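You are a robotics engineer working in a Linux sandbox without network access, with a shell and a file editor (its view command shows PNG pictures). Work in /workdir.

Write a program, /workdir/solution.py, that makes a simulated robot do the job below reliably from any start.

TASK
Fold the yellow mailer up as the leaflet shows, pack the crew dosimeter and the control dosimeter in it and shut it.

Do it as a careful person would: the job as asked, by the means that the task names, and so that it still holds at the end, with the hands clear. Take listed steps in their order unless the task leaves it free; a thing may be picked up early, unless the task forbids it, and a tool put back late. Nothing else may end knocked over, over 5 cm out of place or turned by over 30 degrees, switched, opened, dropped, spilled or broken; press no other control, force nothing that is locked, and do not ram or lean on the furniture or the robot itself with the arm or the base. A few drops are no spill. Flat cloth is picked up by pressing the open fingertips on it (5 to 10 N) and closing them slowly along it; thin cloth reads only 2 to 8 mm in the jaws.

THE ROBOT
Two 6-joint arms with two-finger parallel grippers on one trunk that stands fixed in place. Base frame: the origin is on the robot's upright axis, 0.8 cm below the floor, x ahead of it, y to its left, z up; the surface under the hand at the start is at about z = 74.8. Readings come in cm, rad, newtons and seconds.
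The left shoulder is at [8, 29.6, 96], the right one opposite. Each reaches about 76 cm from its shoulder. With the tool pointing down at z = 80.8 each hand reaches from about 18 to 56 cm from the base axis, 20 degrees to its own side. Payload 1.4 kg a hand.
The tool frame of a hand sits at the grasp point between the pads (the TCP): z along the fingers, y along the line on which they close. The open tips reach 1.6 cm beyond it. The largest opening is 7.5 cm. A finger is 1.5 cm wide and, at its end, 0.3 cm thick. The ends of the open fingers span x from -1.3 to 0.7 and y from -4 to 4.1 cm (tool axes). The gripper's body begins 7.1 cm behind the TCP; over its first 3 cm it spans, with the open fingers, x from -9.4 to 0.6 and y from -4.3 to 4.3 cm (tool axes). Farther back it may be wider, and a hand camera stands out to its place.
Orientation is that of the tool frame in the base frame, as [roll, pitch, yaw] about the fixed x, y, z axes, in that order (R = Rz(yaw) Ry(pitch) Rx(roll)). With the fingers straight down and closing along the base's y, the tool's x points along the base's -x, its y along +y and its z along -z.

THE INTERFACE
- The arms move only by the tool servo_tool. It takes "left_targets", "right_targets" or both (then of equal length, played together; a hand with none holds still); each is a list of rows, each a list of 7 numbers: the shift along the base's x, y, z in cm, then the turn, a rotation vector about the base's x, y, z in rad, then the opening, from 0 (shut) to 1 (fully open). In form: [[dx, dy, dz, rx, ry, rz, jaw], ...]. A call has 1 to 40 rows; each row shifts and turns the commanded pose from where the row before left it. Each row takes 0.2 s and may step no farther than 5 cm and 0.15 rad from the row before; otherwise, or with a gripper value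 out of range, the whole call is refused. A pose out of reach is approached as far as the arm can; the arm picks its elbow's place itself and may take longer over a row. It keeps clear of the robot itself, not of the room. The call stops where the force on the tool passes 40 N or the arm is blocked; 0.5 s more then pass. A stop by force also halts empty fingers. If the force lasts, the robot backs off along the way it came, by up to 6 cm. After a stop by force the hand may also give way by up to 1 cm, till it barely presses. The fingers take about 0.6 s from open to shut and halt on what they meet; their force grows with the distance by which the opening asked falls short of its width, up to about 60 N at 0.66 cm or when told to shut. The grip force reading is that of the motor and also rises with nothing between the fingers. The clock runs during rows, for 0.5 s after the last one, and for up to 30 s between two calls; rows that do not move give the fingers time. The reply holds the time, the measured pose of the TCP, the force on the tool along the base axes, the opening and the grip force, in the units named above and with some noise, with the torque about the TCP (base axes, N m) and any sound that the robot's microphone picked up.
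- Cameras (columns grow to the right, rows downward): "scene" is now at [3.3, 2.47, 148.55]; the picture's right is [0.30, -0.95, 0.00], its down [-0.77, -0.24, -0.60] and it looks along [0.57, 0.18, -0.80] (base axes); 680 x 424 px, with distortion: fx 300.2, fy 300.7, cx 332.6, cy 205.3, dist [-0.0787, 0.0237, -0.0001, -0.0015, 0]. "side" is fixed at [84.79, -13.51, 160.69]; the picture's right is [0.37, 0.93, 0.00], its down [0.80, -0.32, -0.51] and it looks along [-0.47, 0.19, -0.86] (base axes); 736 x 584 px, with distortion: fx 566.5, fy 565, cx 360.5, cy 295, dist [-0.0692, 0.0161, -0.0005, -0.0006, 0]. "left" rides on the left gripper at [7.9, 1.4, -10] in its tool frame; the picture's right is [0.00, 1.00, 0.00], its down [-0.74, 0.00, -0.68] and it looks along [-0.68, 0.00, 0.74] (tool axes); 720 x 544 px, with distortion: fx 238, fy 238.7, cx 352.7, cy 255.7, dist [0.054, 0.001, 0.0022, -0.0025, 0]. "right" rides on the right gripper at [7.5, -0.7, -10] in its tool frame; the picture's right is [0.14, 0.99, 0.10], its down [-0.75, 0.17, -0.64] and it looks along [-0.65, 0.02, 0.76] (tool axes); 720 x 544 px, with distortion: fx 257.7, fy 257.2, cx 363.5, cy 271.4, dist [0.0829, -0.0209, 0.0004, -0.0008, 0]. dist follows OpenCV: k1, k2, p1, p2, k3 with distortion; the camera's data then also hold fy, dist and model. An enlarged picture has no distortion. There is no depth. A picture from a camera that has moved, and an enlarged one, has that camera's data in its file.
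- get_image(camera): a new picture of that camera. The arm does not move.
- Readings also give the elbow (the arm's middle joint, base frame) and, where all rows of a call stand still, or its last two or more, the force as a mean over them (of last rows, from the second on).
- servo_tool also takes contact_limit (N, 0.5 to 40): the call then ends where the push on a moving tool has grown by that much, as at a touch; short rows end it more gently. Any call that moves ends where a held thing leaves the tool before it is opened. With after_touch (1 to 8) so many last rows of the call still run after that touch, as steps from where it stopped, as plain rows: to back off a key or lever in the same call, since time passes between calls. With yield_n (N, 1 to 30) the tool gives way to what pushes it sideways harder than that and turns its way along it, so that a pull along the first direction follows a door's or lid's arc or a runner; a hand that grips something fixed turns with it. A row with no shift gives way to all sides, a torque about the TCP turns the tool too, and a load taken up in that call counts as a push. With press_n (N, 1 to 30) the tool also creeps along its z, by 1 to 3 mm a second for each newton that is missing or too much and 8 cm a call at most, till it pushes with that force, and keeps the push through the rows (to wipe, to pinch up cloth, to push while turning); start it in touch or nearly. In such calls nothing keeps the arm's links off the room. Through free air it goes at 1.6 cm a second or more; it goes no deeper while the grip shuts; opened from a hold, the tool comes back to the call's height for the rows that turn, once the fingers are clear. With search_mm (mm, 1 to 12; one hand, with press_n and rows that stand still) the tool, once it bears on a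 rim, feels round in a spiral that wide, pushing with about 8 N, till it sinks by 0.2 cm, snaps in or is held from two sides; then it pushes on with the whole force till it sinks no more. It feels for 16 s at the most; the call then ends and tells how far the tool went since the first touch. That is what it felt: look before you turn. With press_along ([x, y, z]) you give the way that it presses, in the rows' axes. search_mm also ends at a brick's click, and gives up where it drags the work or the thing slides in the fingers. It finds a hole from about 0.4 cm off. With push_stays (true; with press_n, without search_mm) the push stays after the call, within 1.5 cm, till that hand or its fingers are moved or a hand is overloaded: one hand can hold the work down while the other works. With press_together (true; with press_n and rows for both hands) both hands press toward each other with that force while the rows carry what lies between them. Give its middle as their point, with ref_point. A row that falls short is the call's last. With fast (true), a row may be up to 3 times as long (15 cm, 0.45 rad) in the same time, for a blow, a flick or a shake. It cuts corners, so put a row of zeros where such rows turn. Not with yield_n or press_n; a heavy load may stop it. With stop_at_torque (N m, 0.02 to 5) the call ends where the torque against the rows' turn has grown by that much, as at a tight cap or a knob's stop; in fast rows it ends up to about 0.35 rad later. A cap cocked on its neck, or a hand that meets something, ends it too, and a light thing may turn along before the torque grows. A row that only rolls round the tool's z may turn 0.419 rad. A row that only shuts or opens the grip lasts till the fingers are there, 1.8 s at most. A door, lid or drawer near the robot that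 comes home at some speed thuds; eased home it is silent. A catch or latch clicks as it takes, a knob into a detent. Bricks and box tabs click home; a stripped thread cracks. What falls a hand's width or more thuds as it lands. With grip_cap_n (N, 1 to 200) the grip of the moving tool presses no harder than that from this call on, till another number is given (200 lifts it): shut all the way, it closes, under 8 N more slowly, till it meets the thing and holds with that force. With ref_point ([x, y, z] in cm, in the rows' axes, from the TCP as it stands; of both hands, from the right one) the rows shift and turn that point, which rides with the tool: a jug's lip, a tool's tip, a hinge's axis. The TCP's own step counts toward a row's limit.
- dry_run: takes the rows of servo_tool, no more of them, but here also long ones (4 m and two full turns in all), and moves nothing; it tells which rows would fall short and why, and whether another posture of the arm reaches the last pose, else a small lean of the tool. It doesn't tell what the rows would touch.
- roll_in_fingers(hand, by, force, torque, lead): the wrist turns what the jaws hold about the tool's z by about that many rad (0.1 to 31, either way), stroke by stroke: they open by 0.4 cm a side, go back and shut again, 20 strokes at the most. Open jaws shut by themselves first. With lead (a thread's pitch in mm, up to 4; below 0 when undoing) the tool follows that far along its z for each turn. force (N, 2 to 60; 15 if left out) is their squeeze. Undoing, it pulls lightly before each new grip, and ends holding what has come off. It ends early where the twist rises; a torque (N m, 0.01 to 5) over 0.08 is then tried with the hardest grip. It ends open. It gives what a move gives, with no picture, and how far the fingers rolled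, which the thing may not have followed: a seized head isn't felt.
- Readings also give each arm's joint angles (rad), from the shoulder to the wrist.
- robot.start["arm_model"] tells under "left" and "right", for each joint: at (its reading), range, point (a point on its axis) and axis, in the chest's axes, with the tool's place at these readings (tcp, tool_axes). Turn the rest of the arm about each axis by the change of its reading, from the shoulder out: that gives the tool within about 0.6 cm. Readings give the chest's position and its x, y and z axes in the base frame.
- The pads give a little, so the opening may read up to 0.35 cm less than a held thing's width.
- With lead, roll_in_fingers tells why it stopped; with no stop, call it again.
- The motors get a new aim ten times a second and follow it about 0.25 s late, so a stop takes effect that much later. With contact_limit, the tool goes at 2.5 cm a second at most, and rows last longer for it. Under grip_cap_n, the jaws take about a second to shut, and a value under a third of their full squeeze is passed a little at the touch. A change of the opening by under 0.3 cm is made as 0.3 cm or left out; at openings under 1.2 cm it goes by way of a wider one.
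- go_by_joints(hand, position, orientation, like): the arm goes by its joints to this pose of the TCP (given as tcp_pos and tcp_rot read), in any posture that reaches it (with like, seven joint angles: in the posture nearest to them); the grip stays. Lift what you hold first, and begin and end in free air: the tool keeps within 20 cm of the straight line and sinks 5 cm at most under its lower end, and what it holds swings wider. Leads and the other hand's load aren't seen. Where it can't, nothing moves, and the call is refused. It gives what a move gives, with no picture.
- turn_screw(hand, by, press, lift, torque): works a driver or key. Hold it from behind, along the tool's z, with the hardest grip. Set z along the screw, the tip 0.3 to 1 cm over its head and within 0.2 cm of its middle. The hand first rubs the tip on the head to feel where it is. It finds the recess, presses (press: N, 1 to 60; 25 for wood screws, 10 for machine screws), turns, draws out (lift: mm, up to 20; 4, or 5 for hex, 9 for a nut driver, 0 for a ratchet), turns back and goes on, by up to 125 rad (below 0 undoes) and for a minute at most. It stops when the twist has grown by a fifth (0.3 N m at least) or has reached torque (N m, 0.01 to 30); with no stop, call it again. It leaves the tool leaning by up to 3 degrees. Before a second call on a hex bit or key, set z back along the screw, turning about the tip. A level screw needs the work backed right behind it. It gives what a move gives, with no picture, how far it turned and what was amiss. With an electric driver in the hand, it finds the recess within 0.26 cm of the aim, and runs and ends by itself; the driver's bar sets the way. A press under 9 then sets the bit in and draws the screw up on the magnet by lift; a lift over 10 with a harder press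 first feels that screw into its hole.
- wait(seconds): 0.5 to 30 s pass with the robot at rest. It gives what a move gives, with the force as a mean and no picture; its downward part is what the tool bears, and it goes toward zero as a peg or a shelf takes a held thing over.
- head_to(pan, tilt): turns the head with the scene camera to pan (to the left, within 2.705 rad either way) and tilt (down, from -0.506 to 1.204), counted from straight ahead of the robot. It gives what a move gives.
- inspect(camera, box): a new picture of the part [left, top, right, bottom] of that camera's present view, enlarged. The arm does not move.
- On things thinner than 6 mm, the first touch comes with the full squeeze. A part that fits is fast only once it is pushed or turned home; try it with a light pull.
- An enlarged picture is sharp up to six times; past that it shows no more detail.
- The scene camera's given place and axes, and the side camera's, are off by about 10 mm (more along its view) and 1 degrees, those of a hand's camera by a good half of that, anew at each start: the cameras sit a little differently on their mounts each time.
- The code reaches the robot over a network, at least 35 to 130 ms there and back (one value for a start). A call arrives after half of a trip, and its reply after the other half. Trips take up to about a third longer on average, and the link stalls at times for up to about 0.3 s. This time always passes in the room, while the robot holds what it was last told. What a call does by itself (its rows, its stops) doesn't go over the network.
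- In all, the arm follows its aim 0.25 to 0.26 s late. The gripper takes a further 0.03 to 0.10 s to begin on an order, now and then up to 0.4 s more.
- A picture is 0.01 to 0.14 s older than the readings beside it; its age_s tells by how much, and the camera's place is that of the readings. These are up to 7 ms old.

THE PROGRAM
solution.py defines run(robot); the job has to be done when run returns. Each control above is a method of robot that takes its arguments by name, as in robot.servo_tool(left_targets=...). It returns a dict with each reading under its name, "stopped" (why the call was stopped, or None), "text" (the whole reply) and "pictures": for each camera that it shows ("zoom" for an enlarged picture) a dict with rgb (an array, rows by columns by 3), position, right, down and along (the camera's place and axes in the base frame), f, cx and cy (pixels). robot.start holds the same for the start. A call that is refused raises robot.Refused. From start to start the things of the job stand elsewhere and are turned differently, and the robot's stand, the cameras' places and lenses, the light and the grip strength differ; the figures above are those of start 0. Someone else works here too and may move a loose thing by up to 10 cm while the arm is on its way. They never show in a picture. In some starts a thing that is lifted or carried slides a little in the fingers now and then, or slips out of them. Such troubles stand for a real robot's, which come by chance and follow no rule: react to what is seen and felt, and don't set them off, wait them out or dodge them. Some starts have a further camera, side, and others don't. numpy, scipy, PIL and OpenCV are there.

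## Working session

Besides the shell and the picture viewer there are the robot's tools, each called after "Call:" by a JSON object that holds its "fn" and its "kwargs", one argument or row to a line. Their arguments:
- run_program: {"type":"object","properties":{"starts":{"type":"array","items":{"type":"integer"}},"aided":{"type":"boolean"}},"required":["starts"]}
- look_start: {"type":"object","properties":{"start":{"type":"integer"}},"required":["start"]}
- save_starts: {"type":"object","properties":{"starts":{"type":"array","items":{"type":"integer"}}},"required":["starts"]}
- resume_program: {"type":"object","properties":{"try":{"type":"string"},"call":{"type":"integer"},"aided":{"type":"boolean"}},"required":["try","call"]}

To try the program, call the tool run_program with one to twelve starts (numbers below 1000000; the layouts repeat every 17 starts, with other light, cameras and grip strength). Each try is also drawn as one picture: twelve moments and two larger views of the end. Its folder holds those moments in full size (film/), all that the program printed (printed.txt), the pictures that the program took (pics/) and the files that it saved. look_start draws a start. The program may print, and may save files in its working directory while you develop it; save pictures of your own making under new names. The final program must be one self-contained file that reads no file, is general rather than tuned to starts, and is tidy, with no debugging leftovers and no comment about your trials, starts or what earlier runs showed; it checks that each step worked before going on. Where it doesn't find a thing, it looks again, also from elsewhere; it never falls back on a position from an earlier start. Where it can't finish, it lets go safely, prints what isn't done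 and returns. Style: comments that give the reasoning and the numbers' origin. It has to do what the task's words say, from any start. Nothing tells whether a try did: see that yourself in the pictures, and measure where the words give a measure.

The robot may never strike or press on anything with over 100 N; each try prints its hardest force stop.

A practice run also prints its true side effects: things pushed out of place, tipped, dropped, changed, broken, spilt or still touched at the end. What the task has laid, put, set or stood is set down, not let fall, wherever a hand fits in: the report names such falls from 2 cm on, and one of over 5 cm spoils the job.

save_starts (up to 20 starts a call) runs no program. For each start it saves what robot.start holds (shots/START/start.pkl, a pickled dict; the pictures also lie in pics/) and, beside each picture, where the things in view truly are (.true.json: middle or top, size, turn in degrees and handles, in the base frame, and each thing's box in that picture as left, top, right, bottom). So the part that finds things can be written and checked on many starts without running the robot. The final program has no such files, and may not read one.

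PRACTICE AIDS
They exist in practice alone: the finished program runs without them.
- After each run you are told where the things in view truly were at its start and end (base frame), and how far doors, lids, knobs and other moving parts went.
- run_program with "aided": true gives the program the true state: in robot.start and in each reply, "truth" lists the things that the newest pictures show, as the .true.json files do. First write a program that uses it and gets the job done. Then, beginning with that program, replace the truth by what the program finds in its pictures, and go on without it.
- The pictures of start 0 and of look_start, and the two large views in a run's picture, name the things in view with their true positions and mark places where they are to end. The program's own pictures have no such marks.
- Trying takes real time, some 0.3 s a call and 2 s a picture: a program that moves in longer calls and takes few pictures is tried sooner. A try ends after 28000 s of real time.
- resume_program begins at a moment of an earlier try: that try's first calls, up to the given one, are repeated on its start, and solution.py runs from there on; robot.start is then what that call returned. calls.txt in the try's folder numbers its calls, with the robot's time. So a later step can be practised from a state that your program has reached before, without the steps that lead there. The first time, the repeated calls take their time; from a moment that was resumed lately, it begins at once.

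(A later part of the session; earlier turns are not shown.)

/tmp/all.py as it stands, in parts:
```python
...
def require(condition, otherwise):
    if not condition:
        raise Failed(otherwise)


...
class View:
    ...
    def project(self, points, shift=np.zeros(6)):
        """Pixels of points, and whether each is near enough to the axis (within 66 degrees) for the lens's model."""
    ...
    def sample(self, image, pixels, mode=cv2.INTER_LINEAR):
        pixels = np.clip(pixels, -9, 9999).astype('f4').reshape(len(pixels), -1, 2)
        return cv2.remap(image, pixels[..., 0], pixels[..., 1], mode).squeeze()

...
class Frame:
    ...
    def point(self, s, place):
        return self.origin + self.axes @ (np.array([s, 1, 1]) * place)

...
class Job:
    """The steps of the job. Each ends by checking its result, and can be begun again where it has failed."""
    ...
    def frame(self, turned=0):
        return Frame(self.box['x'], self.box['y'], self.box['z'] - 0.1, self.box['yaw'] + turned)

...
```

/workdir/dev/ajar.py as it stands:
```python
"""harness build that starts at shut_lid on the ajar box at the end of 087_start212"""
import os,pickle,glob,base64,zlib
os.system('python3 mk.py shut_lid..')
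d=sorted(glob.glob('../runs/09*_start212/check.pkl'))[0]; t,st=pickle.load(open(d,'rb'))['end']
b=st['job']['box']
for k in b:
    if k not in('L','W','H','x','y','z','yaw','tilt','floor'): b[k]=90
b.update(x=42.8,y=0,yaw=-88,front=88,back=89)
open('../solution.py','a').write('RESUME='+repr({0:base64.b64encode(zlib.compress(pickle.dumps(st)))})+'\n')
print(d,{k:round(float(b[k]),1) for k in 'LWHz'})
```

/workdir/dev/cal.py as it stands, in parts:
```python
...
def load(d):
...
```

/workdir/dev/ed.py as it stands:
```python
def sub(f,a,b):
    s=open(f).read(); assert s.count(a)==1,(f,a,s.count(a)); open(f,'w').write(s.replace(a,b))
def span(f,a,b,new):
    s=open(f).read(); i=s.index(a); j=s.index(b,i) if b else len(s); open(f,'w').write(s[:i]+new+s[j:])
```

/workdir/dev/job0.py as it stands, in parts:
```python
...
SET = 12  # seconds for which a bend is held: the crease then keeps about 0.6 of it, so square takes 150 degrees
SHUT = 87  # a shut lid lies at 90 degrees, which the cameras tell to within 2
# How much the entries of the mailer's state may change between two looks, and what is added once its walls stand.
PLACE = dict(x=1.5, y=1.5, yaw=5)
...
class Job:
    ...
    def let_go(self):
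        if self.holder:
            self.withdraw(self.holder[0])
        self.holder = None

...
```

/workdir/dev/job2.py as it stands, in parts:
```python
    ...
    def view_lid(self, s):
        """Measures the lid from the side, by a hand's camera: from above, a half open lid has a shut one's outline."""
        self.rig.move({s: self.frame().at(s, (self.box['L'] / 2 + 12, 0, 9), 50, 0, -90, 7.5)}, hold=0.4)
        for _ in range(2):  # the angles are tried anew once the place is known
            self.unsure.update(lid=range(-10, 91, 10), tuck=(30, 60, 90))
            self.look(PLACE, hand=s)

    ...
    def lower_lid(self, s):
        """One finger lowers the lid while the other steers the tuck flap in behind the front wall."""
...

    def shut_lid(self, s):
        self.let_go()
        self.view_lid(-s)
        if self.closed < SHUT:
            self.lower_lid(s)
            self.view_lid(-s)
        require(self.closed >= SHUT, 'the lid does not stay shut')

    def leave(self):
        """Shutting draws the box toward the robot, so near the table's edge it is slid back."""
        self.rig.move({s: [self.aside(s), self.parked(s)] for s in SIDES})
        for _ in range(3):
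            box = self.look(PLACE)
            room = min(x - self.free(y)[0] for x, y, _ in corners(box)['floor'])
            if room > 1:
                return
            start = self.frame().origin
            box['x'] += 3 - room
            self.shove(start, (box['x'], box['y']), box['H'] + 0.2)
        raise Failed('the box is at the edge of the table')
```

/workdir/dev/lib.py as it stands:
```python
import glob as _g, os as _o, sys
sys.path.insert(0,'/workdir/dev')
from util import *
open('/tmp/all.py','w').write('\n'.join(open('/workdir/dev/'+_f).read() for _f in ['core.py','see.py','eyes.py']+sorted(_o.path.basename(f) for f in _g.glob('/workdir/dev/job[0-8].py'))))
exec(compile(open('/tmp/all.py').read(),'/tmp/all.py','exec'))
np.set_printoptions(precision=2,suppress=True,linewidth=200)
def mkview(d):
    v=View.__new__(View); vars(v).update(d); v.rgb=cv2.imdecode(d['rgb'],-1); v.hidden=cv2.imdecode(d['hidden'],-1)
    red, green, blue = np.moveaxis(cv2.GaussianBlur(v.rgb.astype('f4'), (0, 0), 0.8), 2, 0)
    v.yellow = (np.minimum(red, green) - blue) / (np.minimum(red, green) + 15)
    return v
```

```bash
cd /workdir/dev; cat > q2.py <<'E'
from lib import *
for f in sorted(glob.glob('../runs/08[1-9]*/looks.pkl')+glob.glob('../runs/09[0347]*/looks.pkl')+glob.glob('../runs/07[57]*/looks.pkl')):
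    try: Ls=pickle.load(open(f,'rb'))
    except Exception: continue
    Ls=[l for l in Ls if l['tag'].startswith(('view_lid',)) and l['after']['lid']>70 and l['after']!=l['before']]
    for l in Ls[-1:]:
        v=mkview(l['views'][0]); J=Job.__new__(Job); J.box=l['after']; L,W,H=J.sizes
        def yellow(b):
            line=[J.frame().point(1,(u,b-W/2,H)) for u in np.linspace(-L/4,L/4,9)]
            return np.median(v.sample(v.yellow,v.project(line)[0]))
        print(f[8:20],'true',l['truth']['lid']['now'],'closed %.0f'%J.closed,' '.join('%.2f'%yellow(b) for b in (.3,.7,1.0,1.25,1.5,1.7,2,3)),'ratio %.2f'%(yellow(1.7)/yellow(.7)))
E
timeout 550 python3 q2.py
```

```text
075_start38/ true 91.2 closed 90 0.58 0.66 0.64 0.36 0.07 0.03 0.03 0.04 ratio 0.04
075_start46/ true 90.8 closed 88 0.58 0.64 0.60 0.24 0.09 0.08 0.09 0.09 ratio 0.13
075_start51/ true 90.8 closed 90 0.63 0.78 0.76 0.48 0.15 0.09 0.10 0.11 ratio 0.12
077_start47/ true 91.1 closed 90 0.54 0.75 0.75 0.52 0.12 0.03 0.03 0.04 ratio 0.04
077_start49/ true 91.0 closed 90 0.50 0.58 0.57 0.28 0.07 0.05 0.06 0.06 ratio 0.09
077_start50/ true 91.5 closed 90 0.49 0.65 0.65 0.45 0.11 0.04 0.04 0.05 ratio 0.06
081_start52/ true 91.3 closed 90 0.55 0.65 0.65 0.45 0.10 0.04 0.04 0.05 ratio 0.06
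081_start56/ true 91.1 closed 100 0.57 0.63 0.56 0.21 0.07 0.07 0.07 0.07 ratio 0.11
081_start57/ true 90.5 closed 90 0.60 0.69 0.68 0.38 0.12 0.10 0.10 0.10 ratio 0.14
081_start58/ true 90.5 closed 89 0.57 0.63 0.60 0.25 0.03 0.01 0.01 0.02 ratio 0.02
081_start59/ true 91.5 closed 90 0.59 0.72 0.72 0.48 0.12 0.03 0.02 0.03 ratio 0.04
082_start53/ true 90.9 closed 90 0.43 0.58 0.58 0.43 0.11 0.04 0.05 0.04 ratio 0.07
082_start54/ true 90.9 closed 90 0.58 0.67 0.66 0.35 0.13 0.11 0.12 0.13 ratio 0.16
082_start60/ true 90.6 closed 90 0.60 0.68 0.66 0.35 0.05 0.02 0.02 0.03 ratio 0.02
082_start61/ true 91.0 closed 90 0.54 0.67 0.68 0.52 0.21 0.15 0.15 0.15 ratio 0.23
082_start62/ true 90.9 closed 89 0.50 0.58 0.57 0.34 0.13 0.12 0.12 0.13 ratio 0.21
082_start63/ true 90.8 closed 89 0.68 0.77 0.71 0.34 0.13 0.13 0.12 0.13 ratio 0.16
085_start64/ true 90.9 closed 90 0.42 0.53 0.53 0.34 0.06 0.01 0.00 0.01 ratio 0.02
085_start65/ true 91.5 closed 90 0.56 0.65 0.65 0.46 0.11 0.05 0.05 0.07 ratio 0.07
085_start66/ true 90.8 closed 100 0.53 0.58 0.53 0.19 0.02 0.00 0.00 0.01 ratio 0.00
085_start67/ true 91.5 closed 90 0.48 0.57 0.56 0.33 0.02 -0.03 -0.03 -0.01 ratio -0.06
085_start68/ true 90.7 closed 90 0.56 0.64 0.62 0.34 0.09 0.06 0.06 0.06 ratio 0.09
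085_start69/ true 91.4 closed 90 0.58 0.64 0.65 0.47 0.12 0.07 0.07 0.09 ratio 0.10
085_start72/ true 91.5 closed 90 0.65 0.71 0.70 0.43 0.11 0.06 0.06 0.07 ratio 0.09
085_start73/ true 91.2 closed 90 0.54 0.63 0.62 0.36 0.10 0.09 0.10 0.13 ratio 0.15
085_start74/ true 90.6 closed 89 0.53 0.59 0.58 0.33 0.11 0.08 0.08 0.09 ratio 0.14
085_start75/ true 90.5 closed 89 0.60 0.68 0.67 0.39 0.14 0.11 0.11 0.11 ratio 0.16
085_start76/ true 91.5 closed 90 0.52 0.69 0.69 0.55 0.22 0.11 0.10 0.10 ratio 0.16
085_start79/ true 91.5 closed 90 0.55 0.65 0.65 0.44 0.13 0.09 0.09 0.10 ratio 0.14
089_start72/ true 91.5 closed 90 0.66 0.71 0.69 0.40 0.09 0.05 0.05 0.07 ratio 0.07
090_start69/ true 91.5 closed 90 0.58 0.65 0.65 0.48 0.13 0.07 0.07 0.09 ratio 0.11
093_start69/ true 91.5 closed 90 0.57 0.64 0.65 0.49 0.12 0.06 0.06 0.09 ratio 0.09
094_start69/ true 91.2 closed 90 0.58 0.64 0.65 0.44 0.10 0.05 0.06 0.09 ratio 0.08
097_start212 true 84.9 closed 92 0.28 0.58 0.59 0.61 0.56 0.60 0.61 0.03 ratio 1.03
```

```bash
cd /workdir/dev; cat > e.py <<'E'
from ed import *
sub('job0.py',"SHUT = 87  # a shut lid lies at 90 degrees, which the cameras tell to within 2\n","")
span('job2.py','    def shut_lid(self, s):','    def leave(self):','''    def is_shut(self):
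        """The outline tells the lid's angle to within 10 degrees. Its white label tells more: on a flush lid that
        begins 1.25 behind the front wall, and the head sees it 0.2 farther back for each degree that the lid gapes."""
        (L, W, H), view = self.sizes, self.views[0]

        def yellow(behind):
            line = [self.frame().point(RIGHT, (u, behind - W / 2, H)) for u in np.linspace(-L / 4, L / 4, 9)]
            return np.median(view.sample(view.yellow, view.project(line)[0]))

        return self.closed > 78 and yellow(1.7) < yellow(0.7) / 2

    def shut_lid(self, s):
        self.let_go()
        self.view_lid(-s)
        if not self.is_shut():
            self.lower_lid(s)
            self.view_lid(-s)
        require(self.is_shut(), 'the lid does not stay shut')

''')
E
python3 e.py; grep -n SHUT *.py | grep -v '^e.py'; python3 ajar.py
```

```text
../runs/095_start212/check.pkl {'L': 17.5, 'W': 12.5, 'H': 5.7, 'z': 74.7}
```

Call:
{"fn": "resume_program", "kwargs": {
  "try": "087_start212",
  "call": 345,
  "aided": true
}}

```text
start 212: the program ran to its end; ended at 821 s after 37 calls; force stops 0; side effects: none; picture: runs/098_start212/film.png
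truly, at the start (base frame, cm): yellow mailer middle [42.3, 14.4, 74.8], turned -100.0 degrees; crew dosimeter middle [57.0, 46.3, 75.5], turned 93.0 degrees; yellow mailer inside top [42.7, 14.3, 74.9], turned -100.0 degrees; control dosimeter middle [71.0, -13.6, 75.5], turned -82.0 degrees; yellow mailer left front ear middle [35.5, 26.8, 74.8], turned to -0.0 degrees (shut 90.0, open 0.0); yellow mailer left inner wall middle [45.3, 31.7, 74.8], turned to 0.0 degrees (shut 90.0, open 0.0); yellow mailer left wall top middle [44.8, 28.7, 74.8], turned to 0.0 degrees (shut 90.0, open 0.0); yellow mailer left outer wall middle [44.3, 25.6, 74.8], turned to 0.0 degrees (shut 90.0, open 0.0); yellow mailer right inner wall middle [39.2, -2.9, 74.8], turned to 0.0 degrees (shut 90.0, open 0.0); yellow mailer front wall middle [33.5, 15.9, 74.8], turned to 0.0 degrees (shut 90.0, open 0.0)
truly, at the end (base frame, cm): yellow mailer middle [41.6, -0.3, 74.8], turned -84.0 degrees; yellow mailer left wall top middle [40.8, 8.0, 80.5], turned to 86.5 degrees (shut 90.0, open 0.0); yellow mailer left front ear middle [37.4, 7.7, 77.5], turned to 89.5 degrees (shut 90.0, open 0.0); yellow mailer left outer wall middle [40.8, 8.3, 77.6], turned to 89.5 degrees (shut 90.0, open 0.0)
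truly, parts that move: yellow mailer left front ear turns from 90 (shut) to 0 (open) degrees: -0 at the start, -0 to 89.5 on the way, 89.5 at the end; yellow mailer left inner wall turns from 90 (shut) to 0 (open) degrees: 0 at the start, 0 to 92.7 on the way, 92.7 at the end; yellow mailer left wall top turns from 90 (shut) to 0 (open) degrees: 0 at the start, 0 to 86.5 on the way, 86.5 at the end; yellow mailer left outer wall turns from 90 (shut) to 0 (open) degrees: 0 at the start, 0 to 89.5 on the way, 89.5 at the end; yellow mailer right inner wall turns from 90 (shut) to 0 (open) degrees: 0 at the start, 0 to 92.6 on the way, 92.6 at the end; yellow mailer front wall turns from 90 (shut) to 0 (open) degrees: 0 at the start, 0 to 89.4 on the way, 89.4 at the end; yellow mailer left lid wing turns from 90 (shut) to 0 (open) degrees: 98.9 at the start, 98.9 to 98.9 on the way, 98.9 at the end; yellow mailer lid turns from 90 (shut) to 0 (open) degrees: 84.9 at the start, 83.2 to 91.5 on the way, 91.4 at the end
DONE [41.6 -0.3 74.8] -84/0 lfe=90 lO=90 lT=86 []
```

View /workdir/runs/098_start212/film.png

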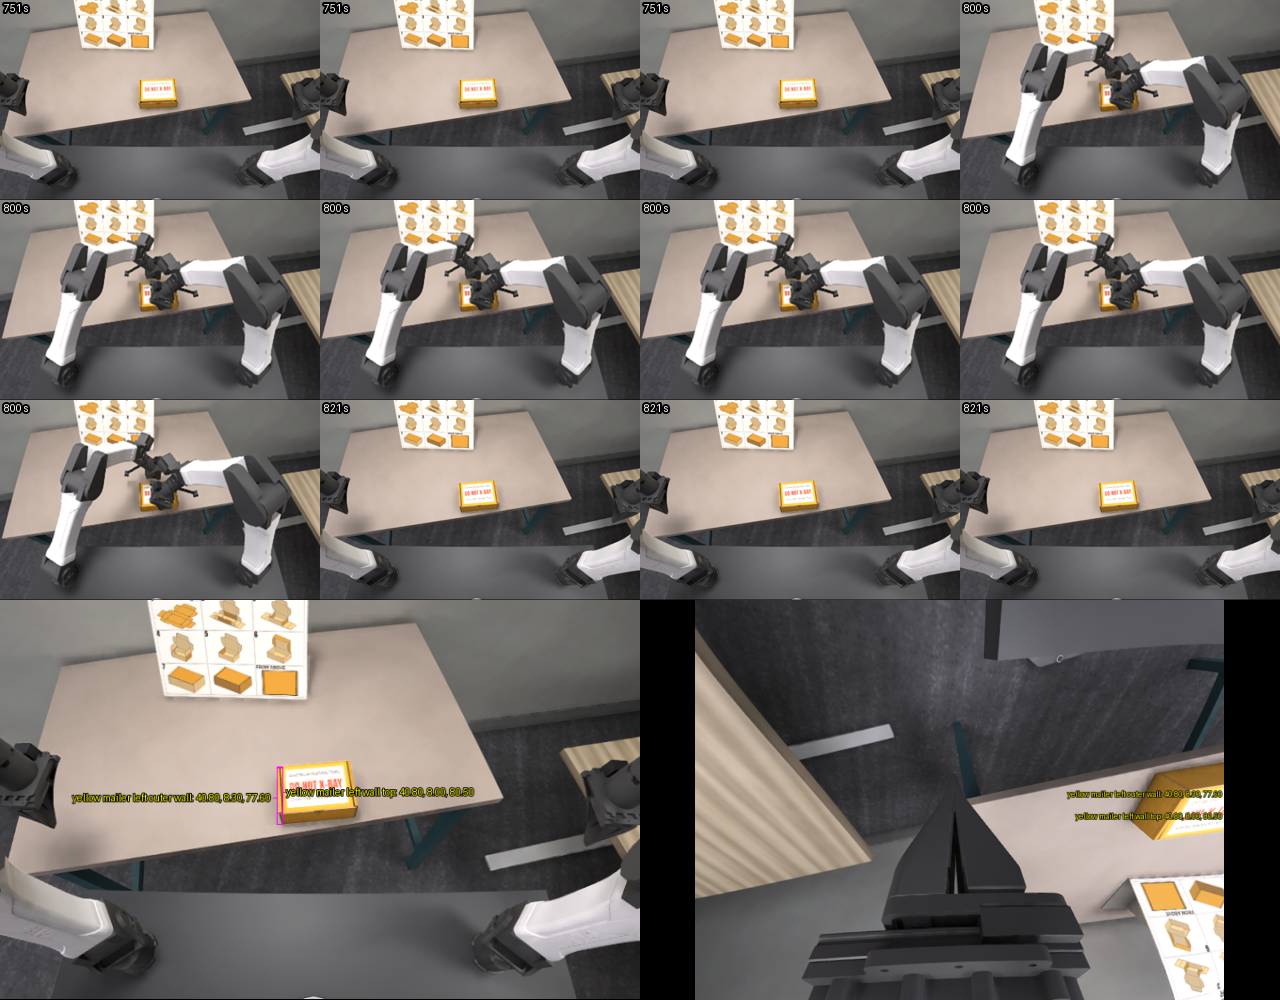

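```bash
cd /workdir/dev; cat ../runs/098_start212/printed.txt | tail -20; cat lib.py; cat rel.py
```

```text
DONE [41.6 -0.3 74.8] -84/0 lfe=90 lO=90 lT=86 []
import glob as _g, os as _o, sys
sys.path.insert(0,'/workdir/dev')
from util import *
open('/tmp/all.py','w').write('\n'.join(open('/workdir/dev/'+_f).read() for _f in ['core.py','see.py','eyes.py']+sorted(_o.path.basename(f) for f in _g.glob('/workdir/dev/job[0-8].py'))))
exec(compile(open('/tmp/all.py').read(),'/tmp/all.py','exec'))
np.set_printoptions(precision=2,suppress=True,linewidth=200)
def mkview(d):
    v=View.__new__(View); vars(v).update(d); v.rgb=cv2.imdecode(d['rgb'],-1); v.hidden=cv2.imdecode(d['hidden'],-1)
    red, green, blue = np.moveaxis(cv2.GaussianBlur(v.rgb.astype('f4'), (0, 0), 0.8), 2, 0)
    v.yellow = (np.minimum(red, green) - blue) / (np.minimum(red, green) + 15)
    return v
from lib import *
for f in sorted(sum((glob.glob(f'../runs/{a}*/hist.pkl') for a in sys.argv[1:]),[])):
    H=pickle.load(open(f,'rb')); last={}; out=''; W=None
    try: W=list(pickle.load(open(f.replace('hist','check'),'rb')).values())[-1][1]['job']['box']['W']
    except Exception: continue
    for h in H:
        T={t['name']:t for t in h['truth'] or []}; m=T.get('yellow mailer')
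        if not m: continue
        for n in ('crew','control'):
            d=T.get(n+' dosimeter')
            if not d: continue
            u,v,z=(np.array(d['centre'])-m['centre'])@rot(Z,m['yaw'])
            if abs(u)<7 and abs(v)<6 and z<1.25:
                if n not in last: out+=f" | {n[:2]} set v={v:.1f} (play {(W-d['size'][0])/2:.1f})"; last[n]=v
                elif abs(v-last[n])>.28: out+=f" {n[:2]} {h['tag']}@{h['t']:.0f} {v:.1f}"; last[n]=v
    if out: print(f.split('/')[2],out)
```

```bash
cd /workdir/dev; python3 final.py; mkdir -p v099; cp core.py see.py eyes.py job?.py v099/; tail -5 ../solution.py
```

```text
                job.stand_back()
        else:
            print('Not done: ' + ', '.join(what for what, *_ in STEPS[i:]) + '.')
            return
    print('The mailer is folded, packed and shut.')
```

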